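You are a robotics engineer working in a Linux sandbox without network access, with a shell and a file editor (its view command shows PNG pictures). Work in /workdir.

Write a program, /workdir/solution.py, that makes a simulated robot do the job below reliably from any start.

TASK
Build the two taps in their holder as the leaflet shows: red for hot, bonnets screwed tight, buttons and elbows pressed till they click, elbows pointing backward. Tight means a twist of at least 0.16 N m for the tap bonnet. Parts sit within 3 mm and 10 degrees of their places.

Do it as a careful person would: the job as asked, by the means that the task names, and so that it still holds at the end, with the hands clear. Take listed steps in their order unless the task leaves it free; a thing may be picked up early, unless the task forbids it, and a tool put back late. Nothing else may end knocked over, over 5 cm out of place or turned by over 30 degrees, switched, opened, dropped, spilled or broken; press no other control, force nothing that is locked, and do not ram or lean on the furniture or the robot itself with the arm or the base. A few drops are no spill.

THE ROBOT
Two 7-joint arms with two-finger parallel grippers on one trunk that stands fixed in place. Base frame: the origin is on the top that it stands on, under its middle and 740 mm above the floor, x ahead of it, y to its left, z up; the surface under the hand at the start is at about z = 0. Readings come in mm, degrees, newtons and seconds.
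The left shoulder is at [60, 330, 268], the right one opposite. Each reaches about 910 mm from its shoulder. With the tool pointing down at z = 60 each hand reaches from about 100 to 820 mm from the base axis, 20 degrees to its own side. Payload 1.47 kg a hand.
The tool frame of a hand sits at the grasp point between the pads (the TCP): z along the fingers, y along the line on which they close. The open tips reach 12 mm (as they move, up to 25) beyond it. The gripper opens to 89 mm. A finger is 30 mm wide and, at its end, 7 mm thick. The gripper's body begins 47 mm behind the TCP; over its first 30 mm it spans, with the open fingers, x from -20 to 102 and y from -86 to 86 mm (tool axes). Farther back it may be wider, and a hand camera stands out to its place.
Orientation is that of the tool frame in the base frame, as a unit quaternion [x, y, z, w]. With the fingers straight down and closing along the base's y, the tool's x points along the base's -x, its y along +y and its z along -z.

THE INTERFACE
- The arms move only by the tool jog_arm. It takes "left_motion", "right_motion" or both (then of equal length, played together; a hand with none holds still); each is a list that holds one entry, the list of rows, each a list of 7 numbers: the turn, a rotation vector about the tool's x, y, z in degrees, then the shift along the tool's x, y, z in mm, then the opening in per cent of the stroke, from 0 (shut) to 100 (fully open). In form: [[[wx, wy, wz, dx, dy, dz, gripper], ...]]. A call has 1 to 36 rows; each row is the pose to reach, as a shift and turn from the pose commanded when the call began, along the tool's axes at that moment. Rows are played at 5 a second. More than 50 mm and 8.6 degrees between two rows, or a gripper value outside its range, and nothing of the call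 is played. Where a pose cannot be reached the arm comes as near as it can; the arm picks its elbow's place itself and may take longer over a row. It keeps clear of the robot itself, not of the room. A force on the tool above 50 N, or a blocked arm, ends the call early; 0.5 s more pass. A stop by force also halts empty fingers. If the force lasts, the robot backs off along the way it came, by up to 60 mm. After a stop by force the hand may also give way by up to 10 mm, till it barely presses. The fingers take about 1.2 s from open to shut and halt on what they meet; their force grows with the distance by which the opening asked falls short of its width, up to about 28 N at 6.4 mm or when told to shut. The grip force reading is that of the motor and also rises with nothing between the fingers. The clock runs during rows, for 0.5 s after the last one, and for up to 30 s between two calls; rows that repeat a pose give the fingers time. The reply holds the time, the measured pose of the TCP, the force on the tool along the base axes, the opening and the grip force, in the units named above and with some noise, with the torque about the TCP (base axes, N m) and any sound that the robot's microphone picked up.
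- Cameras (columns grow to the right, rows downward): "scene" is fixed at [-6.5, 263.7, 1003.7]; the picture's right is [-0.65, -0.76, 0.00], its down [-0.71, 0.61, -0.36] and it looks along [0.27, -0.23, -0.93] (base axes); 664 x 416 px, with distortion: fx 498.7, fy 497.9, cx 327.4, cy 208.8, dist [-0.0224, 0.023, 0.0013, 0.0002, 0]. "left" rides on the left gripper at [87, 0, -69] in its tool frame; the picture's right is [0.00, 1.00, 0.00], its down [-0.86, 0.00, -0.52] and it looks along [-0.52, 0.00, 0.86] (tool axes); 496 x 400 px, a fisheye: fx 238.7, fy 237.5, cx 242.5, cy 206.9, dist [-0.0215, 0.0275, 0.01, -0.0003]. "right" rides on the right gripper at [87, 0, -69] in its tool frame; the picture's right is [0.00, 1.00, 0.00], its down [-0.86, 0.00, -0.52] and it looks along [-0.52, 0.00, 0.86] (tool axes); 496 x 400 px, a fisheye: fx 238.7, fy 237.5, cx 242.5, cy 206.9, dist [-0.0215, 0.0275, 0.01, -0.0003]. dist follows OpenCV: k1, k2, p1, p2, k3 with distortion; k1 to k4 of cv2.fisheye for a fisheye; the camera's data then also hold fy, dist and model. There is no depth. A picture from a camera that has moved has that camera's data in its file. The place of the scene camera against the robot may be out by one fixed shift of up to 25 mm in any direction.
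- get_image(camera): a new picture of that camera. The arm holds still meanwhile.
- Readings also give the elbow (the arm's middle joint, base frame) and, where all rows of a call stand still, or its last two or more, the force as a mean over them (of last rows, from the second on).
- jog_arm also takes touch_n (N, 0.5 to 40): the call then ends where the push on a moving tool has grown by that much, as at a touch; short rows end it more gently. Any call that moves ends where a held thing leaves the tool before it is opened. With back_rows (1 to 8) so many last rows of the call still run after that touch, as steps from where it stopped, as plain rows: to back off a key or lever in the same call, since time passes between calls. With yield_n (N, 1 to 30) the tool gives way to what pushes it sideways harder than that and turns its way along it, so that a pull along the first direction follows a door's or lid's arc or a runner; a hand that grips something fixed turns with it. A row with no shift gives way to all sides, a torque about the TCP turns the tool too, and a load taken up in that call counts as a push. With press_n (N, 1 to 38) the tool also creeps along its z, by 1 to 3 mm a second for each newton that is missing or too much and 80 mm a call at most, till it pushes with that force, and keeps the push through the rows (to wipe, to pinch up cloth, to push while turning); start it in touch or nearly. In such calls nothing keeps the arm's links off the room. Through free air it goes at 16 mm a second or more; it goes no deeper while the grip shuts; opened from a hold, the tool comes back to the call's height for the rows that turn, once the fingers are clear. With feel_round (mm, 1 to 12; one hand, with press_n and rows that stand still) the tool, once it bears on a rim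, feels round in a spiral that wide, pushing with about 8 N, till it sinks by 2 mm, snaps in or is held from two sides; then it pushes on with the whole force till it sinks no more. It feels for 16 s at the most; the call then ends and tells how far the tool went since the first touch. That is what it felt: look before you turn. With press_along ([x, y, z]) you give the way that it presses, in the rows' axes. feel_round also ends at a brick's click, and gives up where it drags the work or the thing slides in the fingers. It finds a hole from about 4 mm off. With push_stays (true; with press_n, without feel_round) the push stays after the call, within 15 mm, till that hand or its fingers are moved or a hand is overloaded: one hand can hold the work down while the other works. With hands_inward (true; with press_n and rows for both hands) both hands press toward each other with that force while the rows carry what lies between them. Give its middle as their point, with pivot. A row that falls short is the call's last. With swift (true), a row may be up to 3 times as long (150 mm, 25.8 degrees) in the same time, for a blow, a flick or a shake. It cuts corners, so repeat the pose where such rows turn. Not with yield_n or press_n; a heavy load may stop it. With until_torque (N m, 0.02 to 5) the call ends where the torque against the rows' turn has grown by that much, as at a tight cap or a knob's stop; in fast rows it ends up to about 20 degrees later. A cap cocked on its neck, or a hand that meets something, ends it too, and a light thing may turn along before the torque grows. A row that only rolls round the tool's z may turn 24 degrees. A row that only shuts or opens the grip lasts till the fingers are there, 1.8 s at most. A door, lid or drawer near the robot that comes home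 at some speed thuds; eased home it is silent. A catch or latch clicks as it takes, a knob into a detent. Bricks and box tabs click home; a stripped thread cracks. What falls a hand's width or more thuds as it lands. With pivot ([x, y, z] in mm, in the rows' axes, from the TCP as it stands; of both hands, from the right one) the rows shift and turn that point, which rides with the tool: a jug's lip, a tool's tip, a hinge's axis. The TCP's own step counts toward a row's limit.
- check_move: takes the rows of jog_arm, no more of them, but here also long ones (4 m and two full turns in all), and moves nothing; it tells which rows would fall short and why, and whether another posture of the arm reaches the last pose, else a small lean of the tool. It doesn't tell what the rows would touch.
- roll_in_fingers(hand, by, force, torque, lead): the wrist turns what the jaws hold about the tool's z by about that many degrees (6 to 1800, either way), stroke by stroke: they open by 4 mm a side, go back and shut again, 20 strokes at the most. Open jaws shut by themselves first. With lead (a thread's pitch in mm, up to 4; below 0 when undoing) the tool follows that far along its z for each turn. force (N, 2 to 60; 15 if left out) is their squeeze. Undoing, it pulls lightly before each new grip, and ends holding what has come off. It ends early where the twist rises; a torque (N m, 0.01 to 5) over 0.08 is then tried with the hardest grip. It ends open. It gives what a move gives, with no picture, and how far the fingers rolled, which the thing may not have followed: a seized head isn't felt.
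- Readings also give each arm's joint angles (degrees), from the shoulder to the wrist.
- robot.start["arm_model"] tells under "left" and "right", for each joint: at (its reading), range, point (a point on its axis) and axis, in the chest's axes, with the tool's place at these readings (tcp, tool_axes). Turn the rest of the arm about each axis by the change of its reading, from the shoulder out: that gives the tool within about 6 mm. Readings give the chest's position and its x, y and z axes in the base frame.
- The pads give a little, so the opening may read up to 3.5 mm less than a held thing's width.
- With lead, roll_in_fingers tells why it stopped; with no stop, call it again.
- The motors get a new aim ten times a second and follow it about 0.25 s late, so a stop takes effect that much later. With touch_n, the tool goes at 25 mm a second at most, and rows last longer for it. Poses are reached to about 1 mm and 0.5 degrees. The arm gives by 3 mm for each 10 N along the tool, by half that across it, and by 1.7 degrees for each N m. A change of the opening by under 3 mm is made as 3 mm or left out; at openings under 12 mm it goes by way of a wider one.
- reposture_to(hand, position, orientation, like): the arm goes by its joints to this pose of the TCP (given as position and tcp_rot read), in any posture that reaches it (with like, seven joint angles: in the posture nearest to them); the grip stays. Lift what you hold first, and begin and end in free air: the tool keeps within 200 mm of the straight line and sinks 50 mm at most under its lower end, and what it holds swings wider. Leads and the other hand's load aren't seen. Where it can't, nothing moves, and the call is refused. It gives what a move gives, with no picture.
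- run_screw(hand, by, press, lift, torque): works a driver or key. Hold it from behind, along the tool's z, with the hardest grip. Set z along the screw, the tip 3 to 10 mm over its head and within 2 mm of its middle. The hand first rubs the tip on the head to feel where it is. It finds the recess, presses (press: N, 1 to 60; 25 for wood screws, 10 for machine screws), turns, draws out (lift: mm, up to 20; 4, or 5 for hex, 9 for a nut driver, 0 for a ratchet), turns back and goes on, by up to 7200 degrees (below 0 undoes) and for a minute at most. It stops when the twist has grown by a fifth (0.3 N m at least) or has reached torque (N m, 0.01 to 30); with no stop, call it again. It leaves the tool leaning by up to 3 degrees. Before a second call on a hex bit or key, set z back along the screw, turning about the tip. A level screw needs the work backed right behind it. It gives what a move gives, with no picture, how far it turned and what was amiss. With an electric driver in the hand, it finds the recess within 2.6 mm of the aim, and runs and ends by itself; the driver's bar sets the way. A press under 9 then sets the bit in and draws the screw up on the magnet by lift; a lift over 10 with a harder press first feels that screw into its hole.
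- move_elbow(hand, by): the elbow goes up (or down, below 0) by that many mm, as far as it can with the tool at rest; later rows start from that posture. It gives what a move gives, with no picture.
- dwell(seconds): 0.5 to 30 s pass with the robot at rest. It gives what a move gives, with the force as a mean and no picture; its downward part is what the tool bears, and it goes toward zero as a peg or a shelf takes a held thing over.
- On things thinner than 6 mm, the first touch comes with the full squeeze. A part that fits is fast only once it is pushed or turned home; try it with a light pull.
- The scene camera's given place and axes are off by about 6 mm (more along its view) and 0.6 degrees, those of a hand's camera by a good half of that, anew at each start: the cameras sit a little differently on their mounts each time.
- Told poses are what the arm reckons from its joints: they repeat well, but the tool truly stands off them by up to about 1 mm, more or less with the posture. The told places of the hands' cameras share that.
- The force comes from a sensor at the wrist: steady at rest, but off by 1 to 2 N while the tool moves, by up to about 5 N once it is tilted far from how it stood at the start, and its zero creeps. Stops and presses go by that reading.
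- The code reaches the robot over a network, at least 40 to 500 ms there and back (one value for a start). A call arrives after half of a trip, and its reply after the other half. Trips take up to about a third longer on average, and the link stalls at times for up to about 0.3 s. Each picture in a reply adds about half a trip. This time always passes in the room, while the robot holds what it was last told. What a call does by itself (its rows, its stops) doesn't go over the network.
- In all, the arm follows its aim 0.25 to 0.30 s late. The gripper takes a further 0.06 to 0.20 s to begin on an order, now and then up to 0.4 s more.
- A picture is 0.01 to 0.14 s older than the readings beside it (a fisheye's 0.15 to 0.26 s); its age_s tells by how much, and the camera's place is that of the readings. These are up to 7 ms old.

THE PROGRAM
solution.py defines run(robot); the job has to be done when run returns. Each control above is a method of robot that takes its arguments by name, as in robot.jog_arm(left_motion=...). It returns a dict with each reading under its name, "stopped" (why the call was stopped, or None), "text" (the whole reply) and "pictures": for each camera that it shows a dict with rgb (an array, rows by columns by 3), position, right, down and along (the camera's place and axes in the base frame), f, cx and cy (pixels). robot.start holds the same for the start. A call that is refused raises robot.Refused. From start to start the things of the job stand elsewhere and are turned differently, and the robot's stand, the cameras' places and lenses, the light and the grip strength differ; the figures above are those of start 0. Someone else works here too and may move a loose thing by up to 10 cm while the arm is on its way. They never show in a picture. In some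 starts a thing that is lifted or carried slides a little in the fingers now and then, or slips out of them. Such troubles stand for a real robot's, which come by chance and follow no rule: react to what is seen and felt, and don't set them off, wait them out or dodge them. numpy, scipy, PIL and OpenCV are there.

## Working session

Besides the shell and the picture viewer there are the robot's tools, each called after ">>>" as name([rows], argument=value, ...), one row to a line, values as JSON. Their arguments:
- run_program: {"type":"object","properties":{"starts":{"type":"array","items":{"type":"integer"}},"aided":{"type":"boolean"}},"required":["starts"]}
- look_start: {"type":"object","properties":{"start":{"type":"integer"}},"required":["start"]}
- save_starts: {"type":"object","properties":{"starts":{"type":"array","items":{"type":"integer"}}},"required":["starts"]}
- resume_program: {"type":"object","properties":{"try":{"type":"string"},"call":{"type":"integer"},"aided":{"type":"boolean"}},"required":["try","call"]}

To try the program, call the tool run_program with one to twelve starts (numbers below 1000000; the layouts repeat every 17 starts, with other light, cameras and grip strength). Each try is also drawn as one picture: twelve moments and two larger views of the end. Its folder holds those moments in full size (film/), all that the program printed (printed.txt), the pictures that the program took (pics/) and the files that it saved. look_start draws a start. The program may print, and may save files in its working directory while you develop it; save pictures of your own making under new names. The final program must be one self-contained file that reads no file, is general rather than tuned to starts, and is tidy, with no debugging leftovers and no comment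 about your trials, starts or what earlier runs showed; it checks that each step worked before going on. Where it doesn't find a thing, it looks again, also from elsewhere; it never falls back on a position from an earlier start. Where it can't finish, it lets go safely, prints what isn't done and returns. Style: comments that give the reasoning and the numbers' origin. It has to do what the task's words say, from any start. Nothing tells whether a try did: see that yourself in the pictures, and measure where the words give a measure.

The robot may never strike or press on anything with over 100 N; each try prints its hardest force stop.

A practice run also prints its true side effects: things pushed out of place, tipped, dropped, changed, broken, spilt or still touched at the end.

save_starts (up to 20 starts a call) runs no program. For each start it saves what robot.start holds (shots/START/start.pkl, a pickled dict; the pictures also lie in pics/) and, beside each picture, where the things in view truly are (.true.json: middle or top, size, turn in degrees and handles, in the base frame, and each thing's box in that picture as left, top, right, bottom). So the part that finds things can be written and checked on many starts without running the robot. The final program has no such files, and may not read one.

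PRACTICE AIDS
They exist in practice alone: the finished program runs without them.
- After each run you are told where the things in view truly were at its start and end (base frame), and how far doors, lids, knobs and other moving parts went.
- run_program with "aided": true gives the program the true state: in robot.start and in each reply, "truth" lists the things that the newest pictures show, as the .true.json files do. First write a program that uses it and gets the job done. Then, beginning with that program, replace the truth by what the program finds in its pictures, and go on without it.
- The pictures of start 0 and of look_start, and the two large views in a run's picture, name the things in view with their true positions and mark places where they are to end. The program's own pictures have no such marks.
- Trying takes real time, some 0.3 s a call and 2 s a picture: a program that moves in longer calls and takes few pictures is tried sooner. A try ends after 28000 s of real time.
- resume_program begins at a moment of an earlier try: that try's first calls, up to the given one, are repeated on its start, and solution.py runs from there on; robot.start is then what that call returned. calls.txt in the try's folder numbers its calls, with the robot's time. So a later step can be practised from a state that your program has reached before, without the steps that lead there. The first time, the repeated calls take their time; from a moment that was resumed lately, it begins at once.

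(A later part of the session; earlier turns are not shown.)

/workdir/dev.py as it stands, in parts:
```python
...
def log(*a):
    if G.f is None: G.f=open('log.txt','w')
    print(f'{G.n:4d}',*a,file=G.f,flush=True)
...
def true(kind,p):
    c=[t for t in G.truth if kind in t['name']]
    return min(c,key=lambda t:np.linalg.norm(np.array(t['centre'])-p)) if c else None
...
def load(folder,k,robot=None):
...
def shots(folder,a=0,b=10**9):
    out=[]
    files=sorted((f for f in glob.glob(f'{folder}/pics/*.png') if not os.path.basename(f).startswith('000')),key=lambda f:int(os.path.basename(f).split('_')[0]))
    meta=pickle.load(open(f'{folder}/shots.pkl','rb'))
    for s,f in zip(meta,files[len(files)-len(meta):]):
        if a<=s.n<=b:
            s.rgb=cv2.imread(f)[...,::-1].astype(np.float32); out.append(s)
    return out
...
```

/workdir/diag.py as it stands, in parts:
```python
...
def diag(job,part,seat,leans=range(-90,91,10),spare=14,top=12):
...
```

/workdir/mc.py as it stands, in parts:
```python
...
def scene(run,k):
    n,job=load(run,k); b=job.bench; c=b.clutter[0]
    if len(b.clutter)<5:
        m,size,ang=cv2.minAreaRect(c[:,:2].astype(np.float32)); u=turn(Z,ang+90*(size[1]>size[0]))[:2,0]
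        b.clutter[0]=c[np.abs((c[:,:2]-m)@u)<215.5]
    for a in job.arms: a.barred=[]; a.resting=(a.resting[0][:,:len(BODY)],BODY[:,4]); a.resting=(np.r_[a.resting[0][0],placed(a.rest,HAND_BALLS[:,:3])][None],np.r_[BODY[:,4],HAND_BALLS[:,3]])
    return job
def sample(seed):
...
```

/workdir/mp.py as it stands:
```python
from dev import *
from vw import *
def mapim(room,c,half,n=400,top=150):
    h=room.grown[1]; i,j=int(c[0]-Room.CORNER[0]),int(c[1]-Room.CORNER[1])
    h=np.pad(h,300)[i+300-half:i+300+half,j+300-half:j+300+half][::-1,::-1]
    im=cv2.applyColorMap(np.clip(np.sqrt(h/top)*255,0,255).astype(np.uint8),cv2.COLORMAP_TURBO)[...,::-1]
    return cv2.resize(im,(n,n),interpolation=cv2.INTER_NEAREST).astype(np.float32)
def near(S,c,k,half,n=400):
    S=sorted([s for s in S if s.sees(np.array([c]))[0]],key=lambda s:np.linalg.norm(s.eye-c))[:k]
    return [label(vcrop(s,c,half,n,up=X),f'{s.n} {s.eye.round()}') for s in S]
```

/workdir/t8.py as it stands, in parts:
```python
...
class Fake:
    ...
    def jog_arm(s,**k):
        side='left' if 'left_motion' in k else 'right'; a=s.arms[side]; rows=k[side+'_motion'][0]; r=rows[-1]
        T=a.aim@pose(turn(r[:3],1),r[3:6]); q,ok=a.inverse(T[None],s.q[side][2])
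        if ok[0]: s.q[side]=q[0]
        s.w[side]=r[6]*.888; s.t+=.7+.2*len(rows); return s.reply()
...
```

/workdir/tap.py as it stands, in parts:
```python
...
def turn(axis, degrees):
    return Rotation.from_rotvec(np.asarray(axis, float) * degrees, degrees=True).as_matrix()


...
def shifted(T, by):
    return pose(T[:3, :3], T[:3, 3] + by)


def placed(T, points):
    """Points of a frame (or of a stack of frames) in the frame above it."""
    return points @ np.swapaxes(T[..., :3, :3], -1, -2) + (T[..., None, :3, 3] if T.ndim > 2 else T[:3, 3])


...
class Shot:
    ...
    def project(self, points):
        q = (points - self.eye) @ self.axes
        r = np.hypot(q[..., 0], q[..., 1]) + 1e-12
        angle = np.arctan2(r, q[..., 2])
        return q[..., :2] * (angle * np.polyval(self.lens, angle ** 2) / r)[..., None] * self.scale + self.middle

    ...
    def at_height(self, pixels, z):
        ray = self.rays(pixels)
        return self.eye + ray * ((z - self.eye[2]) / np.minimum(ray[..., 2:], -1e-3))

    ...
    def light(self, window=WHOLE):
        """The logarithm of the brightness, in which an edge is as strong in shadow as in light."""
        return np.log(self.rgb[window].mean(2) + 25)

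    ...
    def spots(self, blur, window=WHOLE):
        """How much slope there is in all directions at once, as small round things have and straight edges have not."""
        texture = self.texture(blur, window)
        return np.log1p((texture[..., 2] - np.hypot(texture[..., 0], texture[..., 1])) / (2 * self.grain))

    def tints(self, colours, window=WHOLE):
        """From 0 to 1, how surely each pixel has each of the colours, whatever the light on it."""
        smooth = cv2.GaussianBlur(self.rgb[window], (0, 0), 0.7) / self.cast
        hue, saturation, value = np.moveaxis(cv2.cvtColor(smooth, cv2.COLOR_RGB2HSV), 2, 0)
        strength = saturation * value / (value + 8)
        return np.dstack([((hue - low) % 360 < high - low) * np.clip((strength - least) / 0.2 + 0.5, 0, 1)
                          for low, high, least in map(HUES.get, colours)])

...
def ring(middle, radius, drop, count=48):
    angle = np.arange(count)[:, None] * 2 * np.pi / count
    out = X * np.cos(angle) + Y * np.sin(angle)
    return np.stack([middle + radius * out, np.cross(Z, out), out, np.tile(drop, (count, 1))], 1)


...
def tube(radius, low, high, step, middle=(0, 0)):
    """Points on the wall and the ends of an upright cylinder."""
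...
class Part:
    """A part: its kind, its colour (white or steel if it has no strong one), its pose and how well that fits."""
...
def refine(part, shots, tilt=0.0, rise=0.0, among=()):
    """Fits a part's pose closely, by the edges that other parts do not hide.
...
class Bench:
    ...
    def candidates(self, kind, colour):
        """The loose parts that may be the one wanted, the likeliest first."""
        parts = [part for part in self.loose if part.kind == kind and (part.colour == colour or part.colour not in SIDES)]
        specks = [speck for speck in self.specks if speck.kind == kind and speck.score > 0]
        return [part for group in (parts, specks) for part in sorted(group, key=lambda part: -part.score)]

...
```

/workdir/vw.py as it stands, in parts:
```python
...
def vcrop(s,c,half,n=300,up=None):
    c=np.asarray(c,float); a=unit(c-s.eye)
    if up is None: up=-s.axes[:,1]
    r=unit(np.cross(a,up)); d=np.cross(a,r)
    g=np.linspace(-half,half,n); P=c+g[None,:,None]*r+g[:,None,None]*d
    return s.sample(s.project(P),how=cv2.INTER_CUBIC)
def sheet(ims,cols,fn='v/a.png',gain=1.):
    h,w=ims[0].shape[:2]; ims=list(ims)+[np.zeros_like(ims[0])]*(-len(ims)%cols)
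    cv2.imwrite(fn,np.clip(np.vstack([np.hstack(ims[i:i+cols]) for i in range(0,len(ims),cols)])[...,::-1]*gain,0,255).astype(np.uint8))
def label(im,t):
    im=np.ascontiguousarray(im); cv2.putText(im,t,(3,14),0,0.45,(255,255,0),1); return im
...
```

```bash
cd /workdir && cat > d.py <<'EOF'
from mc import *
job=scene('runs/030_start136',3); k=3
kind,col=STEPS[k]; part=job.bench.candidates(kind,col)[0]
print(part.T.round(2),job.arms[0].foot)
diag(job,part,None,range(-150,151,10),14,8)
diag(job,part,None,range(-150,151,10),8,8)
for seed in (122,136,151):
    job,part,seat,run,k=sample(seed); print(seed,part.middle,[a.foot for a in job.arms]); diag(job,part,None,range(-150,151,10),8,4)
EOF
python3 d.py; grep -n "plunger" runs/030_start136/log.txt | head -20
```

```text
[[  0.1  -0.   -1.  122.6]
 [ -0.   -1.    0.  247.6]
 [ -1.    0.   -0.1   9.1]
 [  0.    0.    0.    1. ]] [ 59.9 330.    0. ]
25 grips
left yaw 0 lean 60 w 3.3 hand 2 14 50 [ 5. 20. 20.] [15. 13.  4.] [ -39.   22.   50.  156.   -1.   68. -160.]
right yaw 0 lean 60 w 3.3 hand 2 14 0 [ 5. 20. 12.] [37. 39. 41.] [  64.   60.    0.   72.   51.   87. -138.]
left yaw 0 lean 40 w 3.3 hand 8 14 0 [ 1. 11. 19.] [4. 5. 8.] [  23.  -12.    0.  172.   17.   58. -171.]
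right yaw 0 lean 50 w 3.4 hand 14 25 0 [  4.  15. -10.] [39. 40. 43.] [  67.   53.    0.   80.   46.   78. -136.]
right yaw 0 lean 30 w 3.3 hand 8 8 0 [ -5.   7. -12.] [48. 49. 52.] [  74.   42.    0.   91.   34.   60. -127.]
right yaw 0 lean 20 w 3.4 hand 5 8 -25 [ -9.   1. -15.] [46. 47. 51.] [  97.   42.  -25.   94.   43.   60. -129.]
right yaw -180 lean -20 w 3.4 hand 5 14 -25 [ -9.   1. -15.] [76. 78. 79.] [ 97.  42. -25.  94.  43.  60.  51.]
right yaw 0 lean 40 w 3.3 hand 8 14 0 [  1.  11. -19.] [43. 44. 47.] [  70.   47.    0.   86.   41.   69. -132.]
8 rows
46 grips
left yaw 0 lean 60 w 3.3 hand 2 14 50 [ 5. 20. 20.] [15. 13.  4.] [ -39.   22.   50.  156.   -1.   68. -160.]
right yaw 0 lean 60 w 3.3 hand 2 14 0 [ 5. 20. 12.] [37. 39. 41.] [  64.   60.    0.   72.   51.   87. -138.]
left yaw 0 lean 40 w 3.5 hand 8 14 0 [ 2. 11. 19.] [4. 5. 8.] [  23.  -12.    0.  172.   17.   59. -171.]
right yaw 0 lean 50 w 3.4 hand 14 25 0 [  4.  15. -10.] [39. 40. 43.] [  67.   53.    0.   80.   46.   78. -136.]
right yaw 0 lean 30 w 3.6 hand 8 8 0 [ -4.   8. -12.] [48. 49. 52.] [  74.   42.    0.   91.   34.   60. -127.]
left yaw 0 lean 42 w 2.3 hand 8 14 0 [-12.  -0.   9.] [3. 5. 8.] [  24.  -11.    0.  173.   19.   59. -172.]
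right yaw 0 lean 53 w 1.8 hand 8 14 0 [ -9.   1. -14.] [38. 39. 43.] [  68.   52.    0.   81.   49.   78. -137.]
right yaw 0 lean 33 w 2.3 hand 3 8 0 [-16.  -2. -13.] [47. 48. 51.] [  75.   42.    0.   92.   36.   61. -128.]
16 rows
122 [ 121.9 -399.3    7. ] [array([ 59.8, 330. ,   0. ]), array([  60., -330.,    0.])]
306 grips
right yaw -244 lean -30 w 3.2 hand 25 25 0 [ 7. 16. 24.] [ 5.  9. 12.] [-57. -21.   0. 176.   4.  55.   4.]
right yaw -229 lean -30 w 3.5 hand 25 25 0 [ 6. 15. 24.] [ 5.  8. 12.] [-49. -22.   0. 176.   0.  56.   0.]
right yaw -214 lean -30 w 3.2 hand 25 25 0 [ 6. 15. 23.] [ 5.  9. 12.] [-41. -22.   0. 176.  -4.  55.  -3.]
right yaw -199 lean -30 w 2.6 hand 25 25 0 [ 3. 11. 19.] [ 4.  8. 11.] [-33. -23.   0. 177.  -8.  55.  -7.]
17 rows
136 [  60.7 -421.5    6. ] [array([ 60., 330.,   0.]), array([  60.2, -330. ,    0. ])]
292 grips
right yaw -269 lean -30 w 3.1 hand 25 25 0 [ 7. 15. 23.] [ 5.  8. 12.] [-89. -22.   0. 176.  -0.  55.  -0.]
right yaw -59 lean 60 w 2.9 hand 25 25 -50 [ 1. 22. 27.] [15. 13.  3.] [-12.  25. -50. 153.   9.  72. 160.]
right yaw 76 lean -30 w 2.8 hand 25 25 0 [ 1. 10. 19.] [ 4.  8. 11.] [-97. -23.   0. 177.   4.  56.   4.]
right yaw 61 lean -30 w 2.2 hand 25 25 0 [ 1.  8. 17.] [ 3.  7. 11.] [-105.  -23.    0.  178.    8.   55.    7.]
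10 rows
151 [ 129.8 -272.6    6.5] [array([ 60. , 330.1,   0. ]), array([  60.2, -329.9,    0. ])]
270 grips
right yaw -144 lean -30 w 3.0 hand 25 25 0 [ 3. 12. 21.] [ 4.  8. 11.] [ 38. -23.   0. 177.   1.  56.   1.]
left yaw -159 lean -30 w 2.8 hand 25 25 0 [ 3. 11.  4.] [78. 81. 84.] [74. 40.  0. 97. 42. 49. 65.]
right yaw -159 lean -30 w 2.8 hand 25 25 0 [ 3. 11. 20.] [ 4.  8. 11.] [ 30. -22.   0. 177.   5.  55.   4.]
right yaw -129 lean -30 w 2.8 hand 25 25 0 [ 1. 10. 19.] [ 4.  8. 11.] [ 46. -23.   0. 177.  -3.  56.  -3.]
51 rows
28: 333 ==== 3 plunger red t544 cpu43
29: 346  inspect left plunger [110.  247.6   7.4] score 0.81 moved [-0.9 -0.4 -0.6] true-est [0.1 0.9 0.5] tilt 98/97
30: 354 TROUBLE in pick the fingers met something on the way to the plunger
31: 369  inspect left plunger [109.1 247.2   6.8] score 0.79 moved [ 0.  -0.1  0.2] true-est [0.1 1.  0.3] tilt 98/97
33: 381  inspect left plunger [109.1 247.1   7.1] score 0.82 moved [ 0.   0.  -0.3] true-est [0.1 0.9 0.6] tilt 98/97
34: 389 TROUBLE in pick the fingers met something on the way to the plunger
35: 404  inspect left plunger [109.1 247.2   6.8] score 0.80 moved [ 0.1 -0.1  0.1] true-est [-0.1  1.   0.4] tilt 98/97
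37: 416  inspect left plunger [109.3 247.1   6.9] score 0.77 moved [-0.1  0.1  0.1] true-est [0.1 0.9 0.3] tilt 98/97
38: 424 TROUBLE in pick the fingers met something on the way to the plunger
39: 439  inspect left plunger [109.1 247.2   7. ] score 0.77 moved [ 0.2 -0.1  0.1] true-est [-0.1  1.   0.3] tilt 98/98
41: 451  inspect left plunger [109.3 247.1   7.1] score 0.81 moved [-0.2 -0.  -0.2] true-est [0.  1.  0.5] tilt 98/97
42: 459 TROUBLE in pick the fingers met something on the way to the plunger
43: 474  inspect left plunger [109.2 247.1   6.9] score 0.81 moved [-0.1  0.1 -0.1] true-est [0.1 0.9 0.6] tilt 98/98
45: 486  inspect left plunger [109.1 247.2   6.8] score 0.80 moved [0.  0.1 0.2] true-est [0.1 0.9 0.4] tilt 98/97
46: 494 TROUBLE in pick the fingers met something on the way to the plunger
47: 494 TROUBLE in fit the red tap's plunger could not be fitted
```

```bash
cd /workdir && sed -n 1,5p runs/030_start136/calls.txt | cut -c1-300; grep -nE "^ *(35[2-6]|38[89]|42[34]) " runs/030_start136/calls.txt | cut -c1-420; ls runs/030_start136 | head -20
```

```text
1 3.4 s reposture_to
2 5.6 s jog_arm
3 8.7 s reposture_to
4 11.8 s jog_arm
5 14.8 s reposture_to
352:352 600.2 s get_image
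353:353 602.2 s jog_arm
354:354 603.5 s jog_arm
355:355 606.6 s jog_arm
356:356 608.5 s reposture_to
388:388 669.3 s jog_arm
389:389 670.6 s jog_arm
423:423 735.6 s jog_arm
424:424 736.8 s jog_arm
calls.txt
clutter.pkl
film
film.png
log.txt
pics
printed.txt
shots.pkl
solution.py
state00.pkl
state01.pkl
state02.pkl
state03.pkl
```

```bash
cd /workdir && grep -E "look |====|TROUBLE" runs/030_start150/log.txt | cut -c1-150 | tail -42
```

```text
 246 ==== 2 seal blue t307 cpu29
 288  look seal block [-0.1  0.5  9.9] [-0.2 -0.2  0.3] part [  0.4 -41.8  38. ] rot [0.  0.  0.4] score 1.00 true-est [ 0.1 -0.1 -0.3] tilt 0/0 stem 
 288 ==== 3 plunger red t358 cpu34
 331  look plunger block [0.2 0.8 9.8] [ 0.2 -0.1  0.1] part [ 0.  43.9 49.5] rot [0.8 0.4 0. ] score 0.91 true-est [ 0.4 -0.6  0.7] tilt 0/1 stem [ 0
 331 ==== 4 plunger blue t419 cpu36
 343 TROUBLE in travel the left arm finds no way to [237. 221.  92.]
 377  look plunger block [0.1 0.2 9.9] [-0.4 -0.4  0.1] part [ -0.5 -41.6  49. ] rot [0.1 0.3 0.1] score 0.88 true-est [ 0.9 -0.3  0.6] tilt 0/0 stem 
 377 ==== 5 spring red t475 cpu41
 420  look spring block [0.6 0.3 9.7] [-0.1 -0.6  0.3] part [-1.2 42.3 55. ] rot [0.  0.  0.1] score 0.57 true-est [ 0.7 -1.2 -0.3] tilt 0/0 stem [-0.
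 420 ==== 6 spring blue t532 cpu43
 460  look spring block [ 0.2  0.4 10.1] [-0.1 -0.5  0.2] part [ -0.3 -41.6  55. ] rot [0.  0.  0.3] score 0.62 true-est [ 0.7 -1.4 -0.3] tilt 0/0 ste
 460 ==== 7 washer red t579 cpu45
 502  look washer block [ 0.1  0.6 10.2] [-0.2 -0.3  0.1] part [-0.5 43.4 69. ] rot [0.5 0.2 0.3] score 0.82 true-est [ 0.  -0.4  0.1] tilt 0/1 stem [
 502 ==== 8 washer blue t627 cpu47
 544  look washer block [-0.2  0.4 10.3] [-0.3  0.1  0.1] part [ -0.  -41.   68.6] rot [ 1.3 -0.3  0.2] score 0.77 true-est [ 0.5 -0.9  0.5] tilt 0/1 
 544 ==== 9 bonnet red t685 cpu49
 588  look bonnet block [0.1 0.2 9.7] [-0.2 -0.1  0.2] part [ 0.2 42.4 63.3] rot [ 0.1  0.4 -2.8] score 0.75 true-est [0.3 0.6 1. ] tilt 0/0 stem 
 613  look bonnet block [0.5 0.1 9.6] [-0.3 -0.2  0.1] part [ 0.5 41.7 55.4] rot [-0.5 -0.2  3.5] score 0.78 true-est [0.1 0.1 0.9] tilt 0/1 stem 
 613 ==== 10 bonnet blue t886 cpu51
 623 TROUBLE in travel the right arm finds no way to [ 172. -163.  103.]
 661  look bonnet block [-0.3 -0.8 10. ] [-0.4 -0.2 -0.1] part [ -0.3 -42.2  63.6] rot [ 0.8 -0.1  3.7] score 0.78 true-est [0.6 0.3 0.6] tilt 0/1 ste
 684  look bonnet block [-0.2  0.   9.4] [-0.1 -0.1 -0.2] part [ -0.2 -42.5  55.6] rot [-1.2 -0.8 -2. ] score 0.76 true-est [0.6 0.2 0.7] tilt 0/1 ste
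 684 ==== 11 button red t1098 cpu57
 727  look button block [-0.3 -0.3  9.6] [-0.5 -0.1 -0.2] part [-0.6 42.4 88.6] rot [ 0.1 -0.1 -0. ] score 0.90 true-est [ 0.1 -0.3  0. ] tilt 0/0 ste
 745  look button block [-0.2 -0.1  9.6] [-0.4 -0.2 -0.2] part [ 0.3 41.7 87.6] rot [0.2 0.6 0. ] score 0.92 true-est [ 0.2 -0.6  0.1] tilt 0/1 stem 
 745 ==== 12 button blue t1170 cpu60
 788  look button block [-0.5 -0.2  9.8] [-0.1 -0.1 -0. ] part [ -0.5 -42.3  88.7] rot [ 0.5 -0.2 -0.1] score 0.75 true-est [0.8 0.4 0.6] tilt 0/1 ste
 804  look button block [-0.6 -0.3 10.1] [-0.2 -0.2 -0.1] part [  0.3 -42.4  87.8] rot [-1.1  0.1  0.1] score 0.79 true-est [-0.   0.2  0.5] tilt 0/1 
 804 ==== 13 elbow red t1239 cpu62
 851  look elbow block [-0.3 -0.1 10.2] [-0.3  0.3  0.2] part [49.4 41.9 52.2] rot [  1.    1.8 162. ] score 0.46 true-est [-0.4  0.1 -0.5] tilt 0/1 s
 875  look elbow block [-0.5 -0.3 10.4] [-0.3  0.7  0.9] part [49.5 42.4 52. ] rot [-1.2 -2.4  0.9] score 0.63 true-est [ 0.7 -0.  -0.6] tilt 0/3 stem
 903  look elbow block [-1.1 -0.7 10.7] [-0.6  1.1  0.6] part [49.6 41.8 51.2] rot [-0.5 -1.6  0.7] score 0.57 true-est [ 0.4  0.7 -0.6] tilt 0/2 stem
 903 ==== 14 elbow blue t1353 cpu65
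 956  look elbow block [-1.2  0.1 11.2] [-0.1  1.2 -0.1] part [ 50.1 -42.1  52.6] rot [-2.4 -0.  85.8] score 0.55 true-est [ 0.   0.6 -0.6] tilt 0/2 s
 979  look elbow block [-1.4  0.1 11.5] [0.1 1.6 0.4] part [ 49.3 -42.   52.1] rot [-0.9 -1.5  8.1] score 0.54 true-est [ 1.5 -0.5 -0.5] tilt 0/2 stem
1002  look elbow block [-1.4  0.2 11.8] [0.2 1.7 0.2] part [ 49.4 -41.4  52.3] rot [-0.7 -0.5 -6. ] score 0.52 true-est [ 1.  -0.1 -0.6] tilt 0/1 stem
1025 TROUBLE in look the block does not sit in its holder
1036 TROUBLE in look the block does not sit in its holder
1047 TROUBLE in look the block does not sit in its holder
1058 TROUBLE in look the block does not sit in its holder
1069 TROUBLE in look the block does not sit in its holder
1069 TROUBLE in fit the blue tap's elbow could not be fitted
```

```bash
cd /workdir && cat springs.py; cat vw.py | head -50; python3 - <<'EOF'
from dev import *
D=pickle.load(open('v/springs.pkl','rb'))
for run,n,kind,p,truth,sh in D: print(run[-3:],n,kind,np.round(p),None if truth is None else (truth if not isinstance(truth,dict) else (truth['centre'],truth['tilt'])),len(sh))
EOF
```

```text
# collects close views of real and false springs
from mp import *
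import re
D=[]
for f in sorted(glob.glob('runs/029_*/log.txt')+glob.glob('runs/030_*/log.txt')):
    fo=os.path.dirname(f); L=open(f).read().splitlines()
    for l in L:
        m=re.match(r'\s*(\d+)  inspect (\w+) spring \[(.*?)\] (.*)',l)
        if m:
            n=int(m[1]); p=np.array(m[3].split(),float)
            S=[s for s in shots(fo,n-16,n) if s.side==m[2]][-4:]
            S=[s for s in S if np.linalg.norm(s.eye-p)<270]
            t=re.search(r'moved \[(.*?)\] true-est \[(.*?)\] tilt (\d+)',m[4])
            tr=None if not t else p+np.array(t[1].split(),float)+np.array(t[2].split(),float)
            kind='neg' if not t else ('lie' if int(t[3])>45 else 'up')
            if '138' in fo and np.linalg.norm(p[:2]-(301,395))<12: kind,tr='lie',np.array([301,395,6.])
            for s in S: s.rgb=s.rgb.astype(np.uint8)
            D.append((fo[-3:],n,kind,p,tr,S))
pickle.dump(D,open('v/springs.pkl','wb')); print([(k,sum(d[2]==k for d in D)) for k in('up','lie','neg')])
from tap import *
import pickle,glob,sys
def ld(f):
    s=pickle.load(open(f,'rb')); s.rgb=s.rgb.astype(np.float32); s.gauge(); return s
def vcrop(s,c,half,n=300,up=None):
    c=np.asarray(c,float); a=unit(c-s.eye)
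    if up is None: up=-s.axes[:,1]
    r=unit(np.cross(a,up)); d=np.cross(a,r)
    g=np.linspace(-half,half,n); P=c+g[None,:,None]*r+g[:,None,None]*d
    return s.sample(s.project(P),how=cv2.INTER_CUBIC)
def sheet(ims,cols,fn='v/a.png',gain=1.):
    h,w=ims[0].shape[:2]; ims=list(ims)+[np.zeros_like(ims[0])]*(-len(ims)%cols)
    cv2.imwrite(fn,np.clip(np.vstack([np.hstack(ims[i:i+cols]) for i in range(0,len(ims),cols)])[...,::-1]*gain,0,255).astype(np.uint8))
def label(im,t):
    im=np.ascontiguousarray(im); cv2.putText(im,t,(3,14),0,0.45,(255,255,0),1); return im
if __name__=='__main__':
    fs=[f for a in sys.argv[2:] for f in sorted(glob.glob(a))]
    ims=[label(vcrop(s:=ld(f),placed(s.tool,np.array([0,0,30.])),float(sys.argv[1])),f.split('/')[-1][:-4]) for f in fs]
    sheet(ims,4,gain=1.4)
107 387 up [440. 220.  12.] [441. 219.  13.] 4
107 430 up [403. 422.   6.] [404. 422.   7.] 4
110 391 up [316. 207.  12.] [317. 207.  13.] 4
110 413 up [317. 207.  12.] [317. 207.  13.] 4
110 435 up [317. 207.  12.] [317. 207.  13.] 4
110 457 up [317. 207.  12.] [317. 207.  13.] 4
110 498 up [336. 340.  12.] [340. 340.  13.] 4
126 424 up [219. 104.   6.] [220. 102.   7.] 4
126 467 up [190. 239.   7.] [193. 235.   7.] 4
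132 396 up [302. 136.  12.] [303. 134.  13.] 4
132 436 up [148.  26.   6.] [149.  25.   7.] 4
135 396 up [444. 330.   6.] [443. 331.   7.] 4
135 439 up [152. 228.   7.] [153. 228.   7.] 4
137 440 up [405.  38.   6.] [404.  38.   7.] 4
137 480 up [425. 112.   6.] [424. 110.   7.] 4
138 413 up [320. 322.  12.] [321. 321.  13.] 4
138 455 lie [302. 394.   6.] [301. 395.   6.] 4
138 483 neg [457. 523.   6.] None 3
138 497 lie [300. 396.   7.] [301. 395.   6.] 4
138 528 neg [293. 679.   7.] None 4
138 542 neg [621. 553.   7.] None 4
138 556 neg [535. 603.   7.] None 4
138 569 neg [445. 653.   7.] None 4
138 582 neg [603. 647.   7.] None 4
138 707 lie [300. 392.   7.] [301. 395.   6.] 4
138 722 neg [536. 604.   7.] None 4
138 735 neg [ 382. -544.    7.] None 4
138 753 neg [622. 592.   7.] None 4
138 766 neg [  26. -530.    7.] None 4
138 779 neg [ 532. -520.    7.] None 4
138 792 neg [320. 598.   7.] None 4
138 917 lie [300. 392.   7.] [301. 395.   6.] 4
138 932 lie [303. 396.   6.] [301. 395.   6.] 4
138 945 neg [ 382. -544.    7.] None 4
138 959 neg [  -0. -530.    7.] None 4
138 973 neg [ 532. -520.    7.] None 4
138 986 neg [320. 598.   7.] None 4
138 1018 lie [299. 398.   7.] [301. 395.   6.] 4
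138 1143 lie [300. 390.   7.] [301. 395.   6.] 4
142 386 up [122. 133.   6.] [122. 134.   7.] 4
142 428 up [108.  88.   6.] [109.  88.   7.] 4
146 423 up [342. 100.   6.] [343.  99.   7.] 4
146 466 up [118. 101.   7.] [120. 100.   7.] 4
147 402 up [379. 314.  12.] [380. 315.  13.] 4
147 421 neg [380. 316.  12.] None 4
147 433 up [409.  84.   6.] [408.  84.   7.] 4
147 495 up [307. 340.  12.] [307. 339.  13.] 4
148 461 up [ 373. -124.    6.] [ 374. -125.    7.] 4
148 504 up [372. 378.   6.] [372. 377.   7.] 4
150 392 up [335. 256.  12.] [336. 256.  13.] 4
150 432 up [ 298. -228.    6.] [ 299. -228.    7.] 4
151 410 up [488. 120.   7.] [489. 120.   7.] 4
151 455 up [562.  76.   7.] [561.  75.   7.] 4
152 457 up [440. 330.   7.] [443. 331.   7.] 4
152 500 up [154. 228.   7.] [153. 228.   7.] 4
```

```bash
cd /workdir && cat > d.py <<'EOF'
from mp import *
def lying_spring(place, shots):
    """place: middle"""
    steps = np.arange(-18, 18.1, 0.5)
    offsets = np.stack(np.meshgrid(steps, steps, [3.5], indexing="ij"), -1)[:, :, 0]
    yaws = np.arange(0, 180, 7.5)
    waves = np.exp(2j * np.pi / 3.5 * (offsets @ turn(Z, yaws[:, None])[:, :, 0].T))
    strength = 0
    for shot in shots:
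        plan = shot.sample(shot.project(place + offsets), shot.light())
        plan -= cv2.GaussianBlur(plan, (0, 0), 4)
        strength += np.abs(ndimage.gaussian_filter(plan[..., None] * waves, (7, 7, 0))) / len(shots)
    strength[np.linalg.norm(offsets, axis=2) > 11] = 0
    i, j, k = np.unravel_index(strength.argmax(), strength.shape)
    return strength[i,j,k], strength[i,j,k]/np.median(strength[i,j]), place+offsets[i,j]*(1,1,0), yaws[k]
D=pickle.load(open('v/springs.pkl','rb'))
R={}
for run,n,kind,p,tr,S in D:
    for s in S: s.rgb=s.rgb.astype(np.float32)
    a,r,c,y=lying_spring(p,S); R.setdefault(kind,[]).append((round(float(a),3),round(float(r),1)))
    if kind=='lie': print(n,round(a,3),round(r,1),c-tr,y,[(round(float(o[0]),3),round(float(o[1])),(o[2]-tr)[:2].round().tolist(),float(o[3])) for o in (lying_spring(p,[s]) for s in S)])
for k in R: print(k,sorted(R[k])[-8:],sorted(R[k],key=lambda e:e[1])[-5:])
EOF
python3 d.py; grep -h spring shots/2/*.true.json | head -3 | cut -c1-100; python3 - <<'EOF'
import json,glob
for f in glob.glob('/workdir/shots/2/**/*scene*.true.json',recursive=True):
    t=json.load(open(f)); t=t.get('things',t) if isinstance(t,dict) else t
    for e in t:
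        if 'spring' in e['name']: print(e)
EOF
```

```text
455 0.066 9.8 [-1.4  0.4  0. ] 97.5 [(0.064, 11, [-0.0, 0.0], 97.5), (0.078, 9, [-1.0, -0.0], 97.5), (0.071, 16, [-2.0, 1.0], 105.0), (0.057, 6, [-1.0, -0.0], 97.5)]
497 0.064 9.6 [-1.4  0.4  1. ] 97.5 [(0.086, 15, [-3.0, -1.0], 97.5), (0.071, 6, [-2.0, 1.0], 97.5), (0.067, 9, [-0.0, 1.0], 90.0), (0.051, 4, [-1.0, -0.0], 105.0)]
707 0.085 10.5 [-0.5 -1.1  1. ] 97.5 [(0.102, 16, [-1.0, -2.0], 97.5), (0.08, 6, [-1.0, 0.0], 105.0), (0.081, 13, [1.0, -0.0], 97.5), (0.098, 9, [-0.0, -2.0], 105.0)]
917 0.082 9.3 [-0.5 -1.6  1. ] 97.5 [(0.073, 12, [-2.0, -1.0], 97.5), (0.091, 8, [-1.0, -0.0], 105.0), (0.08, 12, [1.0, -0.0], 97.5), (0.111, 10, [-0.0, -3.0], 105.0)]
932 0.069 7.9 [-1.3  0.1  0. ] 97.5 [(0.066, 8, [-2.0, 1.0], 90.0), (0.075, 8, [-2.0, -0.0], 97.5), (0.068, 16, [-1.0, -1.0], 97.5), (0.076, 8, [-0.0, 1.0], 105.0)]
1018 0.068 7.8 [-1.3 -0.4  1. ] 97.5 [(0.094, 17, [-3.0, -1.0], 97.5), (0.077, 9, [-2.0, -1.0], 90.0), (0.069, 5, [-0.0, 3.0], 90.0), (0.058, 4, [-1.0, -1.0], 105.0)]
1143 0.052 6.9 [-1.5  0.9  1. ] 97.5 [(0.051, 5, [-2.0, 1.0], 90.0), (0.069, 6, [-2.0, 0.0], 97.5), (0.059, 8, [-3.0, -0.0], 97.5), (0.038, 5, [-2.0, 1.0], 90.0)]
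up [(0.041, 2.1), (0.041, 2.2), (0.042, 2.5), (0.043, 1.6), (0.043, 2.1), (0.044, 2.2), (0.047, 2.3), (0.048, 2.0)] [(0.032, 2.3), (0.024, 2.3), (0.026, 2.3), (0.027, 2.4), (0.042, 2.5)]
lie [(0.052, 6.9), (0.064, 9.6), (0.066, 9.8), (0.068, 7.8), (0.069, 7.9), (0.082, 9.3), (0.085, 10.5)] [(0.069, 7.9), (0.082, 9.3), (0.064, 9.6), (0.066, 9.8), (0.085, 10.5)]
neg [(0.017, 5.3), (0.017, 8.6), (0.017, 10.6), (0.018, 8.7), (0.02, 11.3), (0.02, 11.4), (0.022, 11.6), (0.023, 12.3)] [(0.017, 10.6), (0.02, 11.3), (0.02, 11.4), (0.022, 11.6), (0.023, 12.3)]
{'name': 'spring', 'centre': [321.0, 321.0, 13.0], 'size': [13.0, 13.0, 14.0], 'yaw': 69.0, 'tilt': 0, 'foot_top_z': [6.0, 20.0], 'box': [184, 137, 191, 145]}
{'name': 'spring', 'centre': [301.0, 395.0, 6.0], 'size': [13.0, 13.0, 14.0], 'yaw': 6.0, 'tilt': 90, 'foot_top_z': [0.0, 13.0], 'box': [153, 138, 161, 144]}grep: shots/2/*.true.json: No such file or directory
```

```bash
cd /workdir && grep -vE "look (seal|block)" runs/030_start138/log.txt | sed -n '/==== 5/,$p' | cut -c1-190 | head -30; grep -hE "look (spring|plunger|washer)" runs/030_start1*/log.txt | sed -E 's/.*look ([a-z]+).*score ([0-9.-]+).*/\1 \2/' | sort | awk '{a[$1]=a[$1]" "$2} END{for(k in a) print k,a[k]}'
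```

```text
 399 ==== 5 spring red t646 cpu42
 413  inspect right spring [320.  322.4  12.5] score 0.67 moved [ 0.9 -1.1  0. ] true-est [ 0.1 -0.3  0.5] tilt 0/0
 421  picked right lean 0 w 4.7 width 12.4 grip at [-0.3  0.  21.9]
 425  in hand False [-1.  0.] 0.26 w 12.4 lean 0 true-est [-0.3  0.6 -1.1] tilt 0/0
 427  let go at [ 0.1 42.5 62.7] F [0.1 0.5 0. ] w 12.4
 441  look spring block [0.5 0.7 9.8] [ 0.2 -0.5 -0.1] part [ 0.6 42.5 55. ] rot [ 0.   0.  -0.3] score 0.61 true-est [-0.6 -0.4  0.4] tilt 0/0 stem [ 0.6 42.3 95.2]
 441 ==== 6 spring blue t716 cpu44
 455  inspect left spring [301.6 394.4   6. ] GONE
 474  search [301.6 394.4   6. ] [('elbow', array([ 321., -161.,   10.])), ('button', array([510., 262.,   7.])), ('elbow', array([408., -18.,  10.])), ('bonnet', array([ 396., -198.,   12.]
 483  views 3 of 4
 483  inspect left spring [457.2 522.8   6. ] GONE
 497  inspect left spring [299.6 396.4   7. ] GONE
 516  search [457.2 522.8   6. ] [('elbow', array([ 321., -161.,   10.])), ('button', array([510., 262.,   7.])), ('elbow', array([408., -18.,  10.])), ('bonnet', array([ 396., -198.,   12.]
 528  inspect left spring [293.2 678.8   7. ] GONE
 542  inspect left spring [621.2 552.8   7. ] GONE
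 556  inspect left spring [535.2 602.8   7. ] GONE
 569  inspect left spring [445.2 652.8   7. ] GONE
 582  inspect left spring [603.2 646.8   7. ] GONE
 695  search None [('button', array([436., 697.,  12.])), ('bonnet', array([268., 745.,  17.])), ('washer', array([375., 226.,  15.])), ('washer', array([375., 286.,  15.])), ('elbow', array
 707  inspect right spring [300.  392.4   7. ] GONE
 722  inspect left spring [536.  604.4   7. ] GONE
 735  inspect right spring [ 382.  -543.6    7. ] GONE
 740    * reposture_to stopped (left hand): the force on the tool passed its limit at 50 N (t  [-0.9, 0.6, 0.3]
 740 TROUBLE in reposture stopped (left hand): the force on the tool passed its limit at 50 N (the readings are from after the stop); the commanded pose is now the measured one
 753  inspect left spring [622.  592.4   7. ] GONE
 766  inspect right spring [  26.  -529.6    7. ] GONE
 779  inspect right spring [ 532.  -519.6    7. ] GONE
 792  inspect left spring [320.  598.4   7. ] GONE
 905  search None [('button', array([436., 697.,  12.])), ('bonnet', array([268., 745.,  17.])), ('washer', array([375., 226.,  15.])), ('washer', array([375., 286.,  15.])), ('elbow', array
 917  inspect right spring [300.  392.4   7. ] score 0.31 moved [ 2.7  3.7 -1. ] true-est [-1.7 -1.1  0. ] tilt 90/90
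washer  0.25 0.71 0.72 0.72 0.72 0.73 0.75 0.76 0.77 0.77 0.77 0.77 0.77 0.78 0.78 0.79 0.79 0.82
plunger  0.65 0.68 0.70 0.70 0.73 0.73 0.74 0.78 0.81 0.82 0.83 0.85 0.86 0.88 0.89 0.89 0.90 0.91
spring  0.37 0.57 0.59 0.59 0.59 0.60 0.60 0.61 0.61 0.61 0.62 0.62 0.62 0.63 0.64 0.65 0.66 0.66
```

```bash
cd /workdir && cat > d.py <<'EOF'
from mp import *
import re
out={}
for f in sorted(glob.glob('runs/029_*/log.txt')+glob.glob('runs/030_*/log.txt')):
    fo=os.path.dirname(f)
    for k in (3,4,5,6,7,8):
        if not os.path.exists(f'{fo}/state{k+1:02d}.pkl'): continue
        n,job=load(fo,k+1); S=shots(fo,n-14,n)[-3:]; arm=job.arm; tp=STEPS[k][1]
        S=[s for s in S if s.side==arm.side]
        plunger=refine(job.part('plunger',tp,50,arm),S,tilt=2,rise=3,among=[Part("chamber", "white", shifted(job.seat('plunger', tp, arm), PLATE * Z))]+[job.part('washer',tp,69.5,arm)]*(k>6))
        for kind in ('spring','washer'):
            p=refine(job.part(kind,tp,SEATS[kind][1],arm),S,tilt=3,rise=3,among=[plunger])
            out.setdefault((STEPS[k][0],kind),[]).append(round(float(p.score),2))
        out.setdefault((STEPS[k][0],'plunger'),[]).append(round(float(plunger.score),2))
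for k in out: print(k,sorted(out[k]))
EOF
python3 d.py
```

```text
('plunger', 'spring') [0.36, 0.37, 0.37, 0.39, 0.39, 0.39, 0.4, 0.4, 0.42, 0.43, 0.43, 0.44, 0.44, 0.44, 0.44, 0.44, 0.45, 0.45, 0.46, 0.46, 0.47, 0.47, 0.47, 0.48, 0.48, 0.49, 0.51, 0.55]
('plunger', 'washer') [0.02, 0.02, 0.02, 0.04, 0.04, 0.05, 0.05, 0.06, 0.06, 0.07, 0.07, 0.07, 0.07, 0.07, 0.08, 0.08, 0.08, 0.09, 0.09, 0.09, 0.09, 0.1, 0.1, 0.11, 0.12, 0.12, 0.12, 0.15]
('plunger', 'plunger') [0.63, 0.65, 0.68, 0.7, 0.7, 0.72, 0.73, 0.73, 0.74, 0.74, 0.78, 0.78, 0.79, 0.81, 0.81, 0.82, 0.83, 0.85, 0.86, 0.86, 0.88, 0.88, 0.89, 0.89, 0.89, 0.9, 0.91, 0.93]
('spring', 'spring') [0.37, 0.57, 0.58, 0.59, 0.59, 0.59, 0.59, 0.6, 0.6, 0.6, 0.61, 0.61, 0.61, 0.62, 0.62, 0.62, 0.63, 0.63, 0.63, 0.63, 0.63, 0.63, 0.63, 0.65, 0.65, 0.65, 0.66, 0.66]
('spring', 'washer') [0.07, 0.07, 0.09, 0.1, 0.1, 0.11, 0.11, 0.11, 0.11, 0.11, 0.12, 0.12, 0.12, 0.12, 0.12, 0.13, 0.13, 0.13, 0.13, 0.13, 0.13, 0.14, 0.14, 0.14, 0.15, 0.16, 0.17, 0.25]
('spring', 'plunger') [0.38, 0.64, 0.65, 0.66, 0.67, 0.67, 0.72, 0.73, 0.77, 0.77, 0.77, 0.79, 0.82, 0.84, 0.85, 0.86, 0.86, 0.87, 0.87, 0.87, 0.88, 0.89, 0.89, 0.89, 0.89, 0.9, 0.91, 0.91]
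('washer', 'spring') [0.34, 0.37, 0.38, 0.39, 0.4, 0.41, 0.42, 0.42, 0.43, 0.43, 0.44, 0.44, 0.44, 0.44, 0.44, 0.45, 0.45, 0.45, 0.45, 0.45, 0.45, 0.46, 0.46, 0.47, 0.48, 0.48, 0.49]
('washer', 'washer') [0.7, 0.7, 0.71, 0.72, 0.72, 0.73, 0.73, 0.75, 0.76, 0.76, 0.76, 0.76, 0.77, 0.77, 0.77, 0.77, 0.77, 0.78, 0.79, 0.79, 0.79, 0.79, 0.8, 0.8, 0.8, 0.81, 0.83]
('washer', 'plunger') [0.39, 0.41, 0.52, 0.55, 0.58, 0.63, 0.67, 0.68, 0.68, 0.68, 0.69, 0.69, 0.69, 0.7, 0.72, 0.72, 0.72, 0.73, 0.73, 0.74, 0.78, 0.78, 0.81, 0.82, 0.84, 0.86, 0.91]
```

```bash
cd /workdir && cat > d.py <<'EOF'
from mp import *
import re
out={}; ims=[]; D=[]
for f in sorted(glob.glob('runs/029_*/log.txt')+glob.glob('runs/030_*/log.txt')):
    fo=os.path.dirname(f)
    for k in (3,4,5,6):
        if not os.path.exists(f'{fo}/state{k+1:02d}.pkl'): continue
        n,job=load(fo,k+1); S=shots(fo,n-14,n)[-3:]; arm=job.arm; tp=STEPS[k][1]
        S=[s for s in S if s.side==arm.side]
        chamber=Part("chamber", "white", shifted(job.seat('plunger', tp, arm), PLATE * Z))
        plunger=refine(job.part('plunger',tp,50,arm),S,tilt=2,rise=3,among=[chamber])
        D.append((fo[-3:],k,tp,plunger,chamber,S))
        if fo[-3:] in('137','150','138') and k in(3,5,6): ims+=[label(vcrop(s,placed(plunger.T,12*Z),22,160),f'{fo[-3:]} {k}') for s in S]
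for d in D:
    for s in d[-1]: s.rgb=s.rgb.astype(np.uint8)
pickle.dump(D,open('v/seated.pkl','wb'))
sheet(ims,9,gain=1.3)
EOF
python3 d.py
```

```text
(no output)
```

View /workdir/v/a.png

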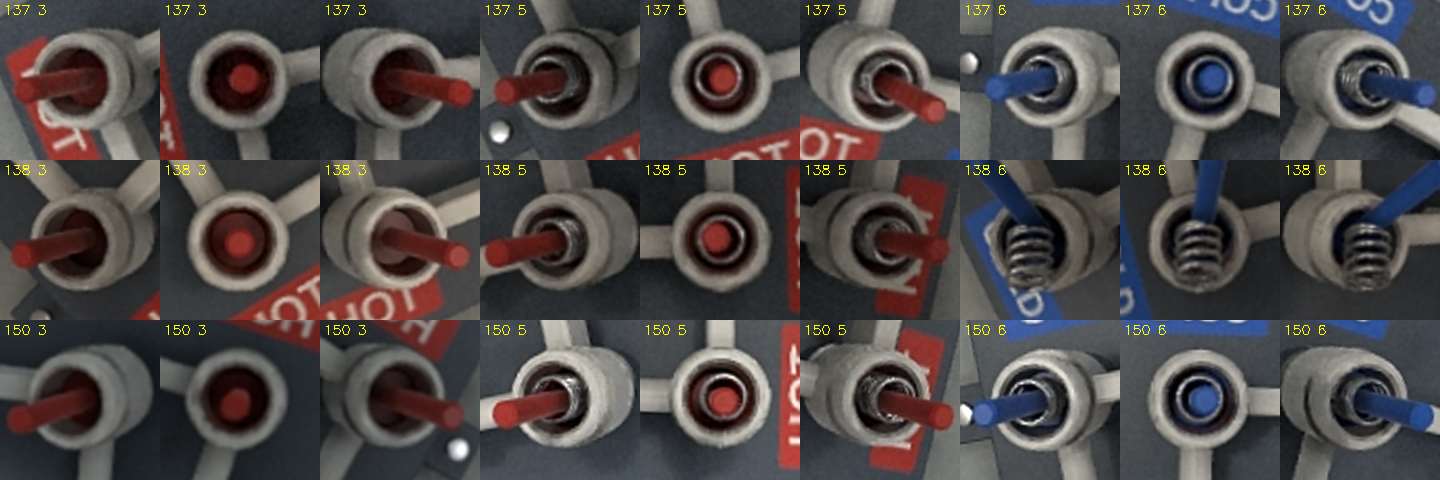

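```bash
cd /workdir && cat > d.py <<'EOF'
from mp import *
D=pickle.load(open('v/seated.pkl','rb'))
out={}
for run,k,tp,plunger,chamber,S in D:
    vals=[];v2=[];v3=[]
    for s in S:
        s.rgb=s.rgb.astype(np.float32)
        mouth=placed(chamber.T,tube(8,56,56,0.7))
        rim=placed(chamber.T,ring(56*Z,11,BRIGHT)[:,0])
        uv=s.project(mouth); disc=np.linalg.norm((s.at_height(uv,chamber.T[2,3]+45)-chamber.T[:3,3])[:,:2],axis=1)<7.5
        grey=(s.rgb/s.cast).min(2)
        g=s.sample(uv[disc][None],grey)[0]/np.median(s.sample(s.project(rim)[None],grey))
        t=s.sample(uv[disc][None],s.tints([tp])[...,0])[0]
        vals.append(np.percentile(g,90)-np.percentile(g,30)); v2.append(t.mean()); v3.append(np.mean(s.sample(uv[disc][None],s.spots(1.5*s.scale[0]/150))))
    out.setdefault(k>4,[]).append((np.median(vals),np.median(v2),np.median(v3)))
np.set_printoptions(precision=2)
for k in out:
    for c in np.array(out[k]).T: print(k,np.sort(c))
EOF
python3 d.py
```

```text
False [0.07 0.07 0.08 0.09 0.09 0.1  0.1  0.1  0.1  0.11 0.11 0.11 0.11 0.12 0.12 0.12 0.12 0.13 0.13 0.14 0.14 0.14 0.15 0.15 0.15 0.17 0.18 0.21]
False [0.63 0.76 0.76 0.76 0.77 0.78 0.83 0.84 0.84 0.87 0.88 0.89 0.89 0.91 0.91 0.92 0.93 0.94 0.95 0.96 0.97 0.99 0.99 0.99 0.99 0.99 0.99 0.99]
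False [1.91 1.99 2.36 2.42 2.51 2.51 2.54 2.61 2.62 2.65 2.68 2.7  2.7  2.73 2.79 2.84 3.01 3.01 3.03 3.11 3.13 3.14 3.16 3.26 3.27 3.28 3.3  3.36]
True [0.29 0.29 0.3  0.3  0.31 0.32 0.32 0.33 0.33 0.33 0.34 0.34 0.35 0.35 0.35 0.36 0.36 0.36 0.36 0.37 0.37 0.37 0.38 0.38 0.39 0.4  0.41 0.83]
True [0.04 0.44 0.47 0.47 0.49 0.5  0.51 0.51 0.53 0.55 0.56 0.56 0.58 0.59 0.59 0.59 0.6  0.6  0.6  0.6  0.61 0.61 0.63 0.63 0.63 0.64 0.65 0.66]
True [2.74 3.   3.24 3.3  3.32 3.36 3.46 3.61 3.78 3.97 3.97 4.09 4.11 4.13 4.14 4.15 4.22 4.26 4.34 4.34 4.4  4.42 4.47 4.51 4.66 4.77 4.79 5.03]
```

```bash
cd /workdir && grep -E "button|slip|left the tool|====" runs/030_start137/log.txt | sed -n '/==== 11/,/==== 13/p' | cut -c1-170; grep -E "button|slip|left the tool|====|picked" runs/030_start151/log.txt | sed -n '/==== 11/,$p' | cut -c1-170 | head -12; grep -l "left the tool" runs/0{29,30}*/log.txt | xargs grep -c "jog_arm.*stopped.*the held\|left the tool"
```

```text
 720 ==== 11 button red t1326 cpu50
 734  inspect right button [432.8 -64.3   7. ] score 0.88 moved [ 0.7  0.1 -0.9] true-est [-0.5  0.2  0.9] tilt 0/0
 761  look button block [ 0.3 -0.4  9.9] [-0.1 -0.4  0.2] part [ 0.1 41.9 89. ] rot [-0.6 -1.2  1.3] score 0.85 true-est [-0.8 -0.1  0.3] tilt 0/1 stem 
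 779  look button block [ 0.1 -0.2  9.9] [-0.3 -0.4 -0. ] part [ 0.5 42.7 87.8] rot [ 0.2 -0.1  0.1] score 0.89 true-est [-0.4  0.2  0.4] tilt 0/0 stem 
 779 ==== 12 button blue t1418 cpu52
 793  inspect left button [477.6 285.1  12. ] score 0.88 moved [ 0.1  0.1 -0.2] true-est [-0.8 -1.2  0.2] tilt 90/90
 864 TROUBLE in insert the button does not go in
 888  inspect left button [477.8 285.2  11.8] score 0.86 moved [-0.  -0.5  0.2] true-est [-0.7 -0.8  0. ] tilt 90/90
 919  look button block [ 0.1 -0.3  9.7] [-0.2 -0.5  0.1] part [  0.6 -41.9  88.8] rot [0.  0.3 0.8] score 0.89 true-est [-1.1 -0.9  0.3] tilt 0/0 stem 
 936  look button block [ 0.4 -0.2  9.4] [-0.1 -0.5  0.1] part [  0.7 -42.8  87.4] rot [-0.4 -0.7  0.4] score 0.85 true-est [-1.  -1.1  0.6] tilt 0/1 stem 
 936 ==== 13 elbow red t1646 cpu57
 750 ==== 11 button red t1306 cpu73
 764  inspect left button [544.6  33.6   7. ] score 0.92 moved [ 0.2 -1.6 -0.2] true-est [-0.8  0.   0.2] tilt 0/0
 772  picked left lean 0 w 4.7 width 23.8 grip at [-0.1  0.  21.5]
 792  look button block [0.3 0.2 8.9] [ 0.  -0.8  0.3] part [-0.4 41.5 88.7] rot [ 0.4 -0.8  0.5] score 0.89 true-est [0.  0.2 0.1] tilt 0/1 stem 
 811  look button block [0.4 0.  8.8] [ 0.1 -1.   0.5] part [-0.9 41.3 87.7] rot [-0.1  0.2  0.5] score 0.88 true-est [0.3 0.4 0.1] tilt 0/0 stem 
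 811 ==== 12 button blue t1381 cpu76
 826  inspect right button [162.4  20.2  12. ] score 0.89 moved [ 3.8  0.4 -5.4] true-est [-0.2 -0.5  0.4] tilt 0/0
 844  inspect left button [166.2  20.5   6.6] score 0.92 moved [ 0.2 -0.9 -0. ] true-est [-0.5  0.4  0.4] tilt 0/0
 852  picked left lean 0 w 4.7 width 24.1 grip at [-0.3  0.  21.5]
 854    * reposture_to stopped (left hand): the held thing left the tool; the commanded pose  thud [0.1, -1.0, -0.1]
 854 TROUBLE in reposture it slipped out of the fingers
1324 TROUBLE in fit the blue tap's button could not be fitted
runs/030_start137/log.txt:1
runs/030_start151/log.txt:2
```

```bash
cd /workdir && grep -n -B2 -A8 "left the tool" runs/030_start137/log.txt | cut -c1-200 | head -16; grep -n -B1 -A4 "left the tool" runs/030_start151/log.txt | cut -c1-200 | head -8; cat > d.py <<'EOF'
from mp import *
ims=[]
for a,b in ((780,802),(875,897)):
    S=shots('runs/030_start137',a,b)
    ims+=[label(vcrop(s,(477,284.5,12),24,200),f'{s.n}') for s in S[:5]]
S=shots('runs/030_start137',722,745); ims+=[label(vcrop(s,(432.5,-64,7),24,200),f'{s.n}') for s in S[:5]]
sheet(ims,5,gain=1.6)
EOF
python3 d.py
```

```text
140- 983  inspect right elbow [ 340.  -209.5   10.1] score 0.72 moved [-1.3 -0.3 -0.5] true-est [ 0.1 -0.6  0.7] tilt 90/90
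141- 992  picked right lean 50 w 4.0 width 20.5 grip at [-10.9   0.   19.8]
142: 994    * reposture_to stopped (right hand): the held thing left the tool; the commanded pose  [1.7, -0.6, 0.6]
143- 994 TROUBLE in reposture it slipped out of the fingers
144- 995  let go at [  63.2 -190.9   89.8] F [ 0.7 -0.4  0.4] w 0.0
145-1017  search [ 361.7 -160.6   89.5] [('elbow', array([ 352., -149.,   10.])), ('elbow', array([ 207., -308.,   10.]))]
146-1029  inspect right elbow [ 352.1 -148.8   10.1] score 0.75 moved [-0.7  0.1 -0.7] true-est [-0.4  0.2  0.8] tilt 90/90
147-1038  picked right lean 50 w 4.0 width 20.5 grip at [-10.8   0.   20. ]
148-1043  in hand False [-0.3 -0. ] 0.34 w 20.5 lean -40 true-est [-0.1 -0.5 -1.1] tilt 0/0
149-1045  let go at [50.  41.8 51.6] F [ 0.8  0.7 -1. ] w 20.5
150-1061  look elbow block [ 0.  -0.5  9.5] [-0.6 -0.4  0.4] part [50.3 42.1 52.1] rot [  1.1   2.9 163.2] score 0.53 true-est [-0.7 -0.1 -0.4] tilt 0/2 stem 
59- 549  picked left lean 0 w 4.8 width 17.6 grip at [-0.4  0.  24.2]
60: 550    * jog_arm stopped in row 3 (left hand): the held thing left the tool; the comman  [0.2, -0.5, 0.5]
61- 550 TROUBLE in travel it slipped out of the fingers
62- 551  let go at [ 76.8 255.3  72.4] F [ 0.2 -0.7  0.4] w 0.0
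63- 574  search [375.5 -15.4  72.6] [('elbow', array([ 182., -425.,   10.])), ('bonnet', array([ 463., -580.,   12.])), ('bonnet', array([ 455., -423.,   12.])), ('button', array([162.,  20.,  12.])),
64- 588  inspect left washer [379.6 -40.7   8.5] score 0.81 moved [ 0.  -0.8 -0.3] true-est [-0.7  0.5  0.8] tilt 0/0
--
99- 852  picked left lean 0 w 4.7 width 24.1 grip at [-0.3  0.  21.5]
```

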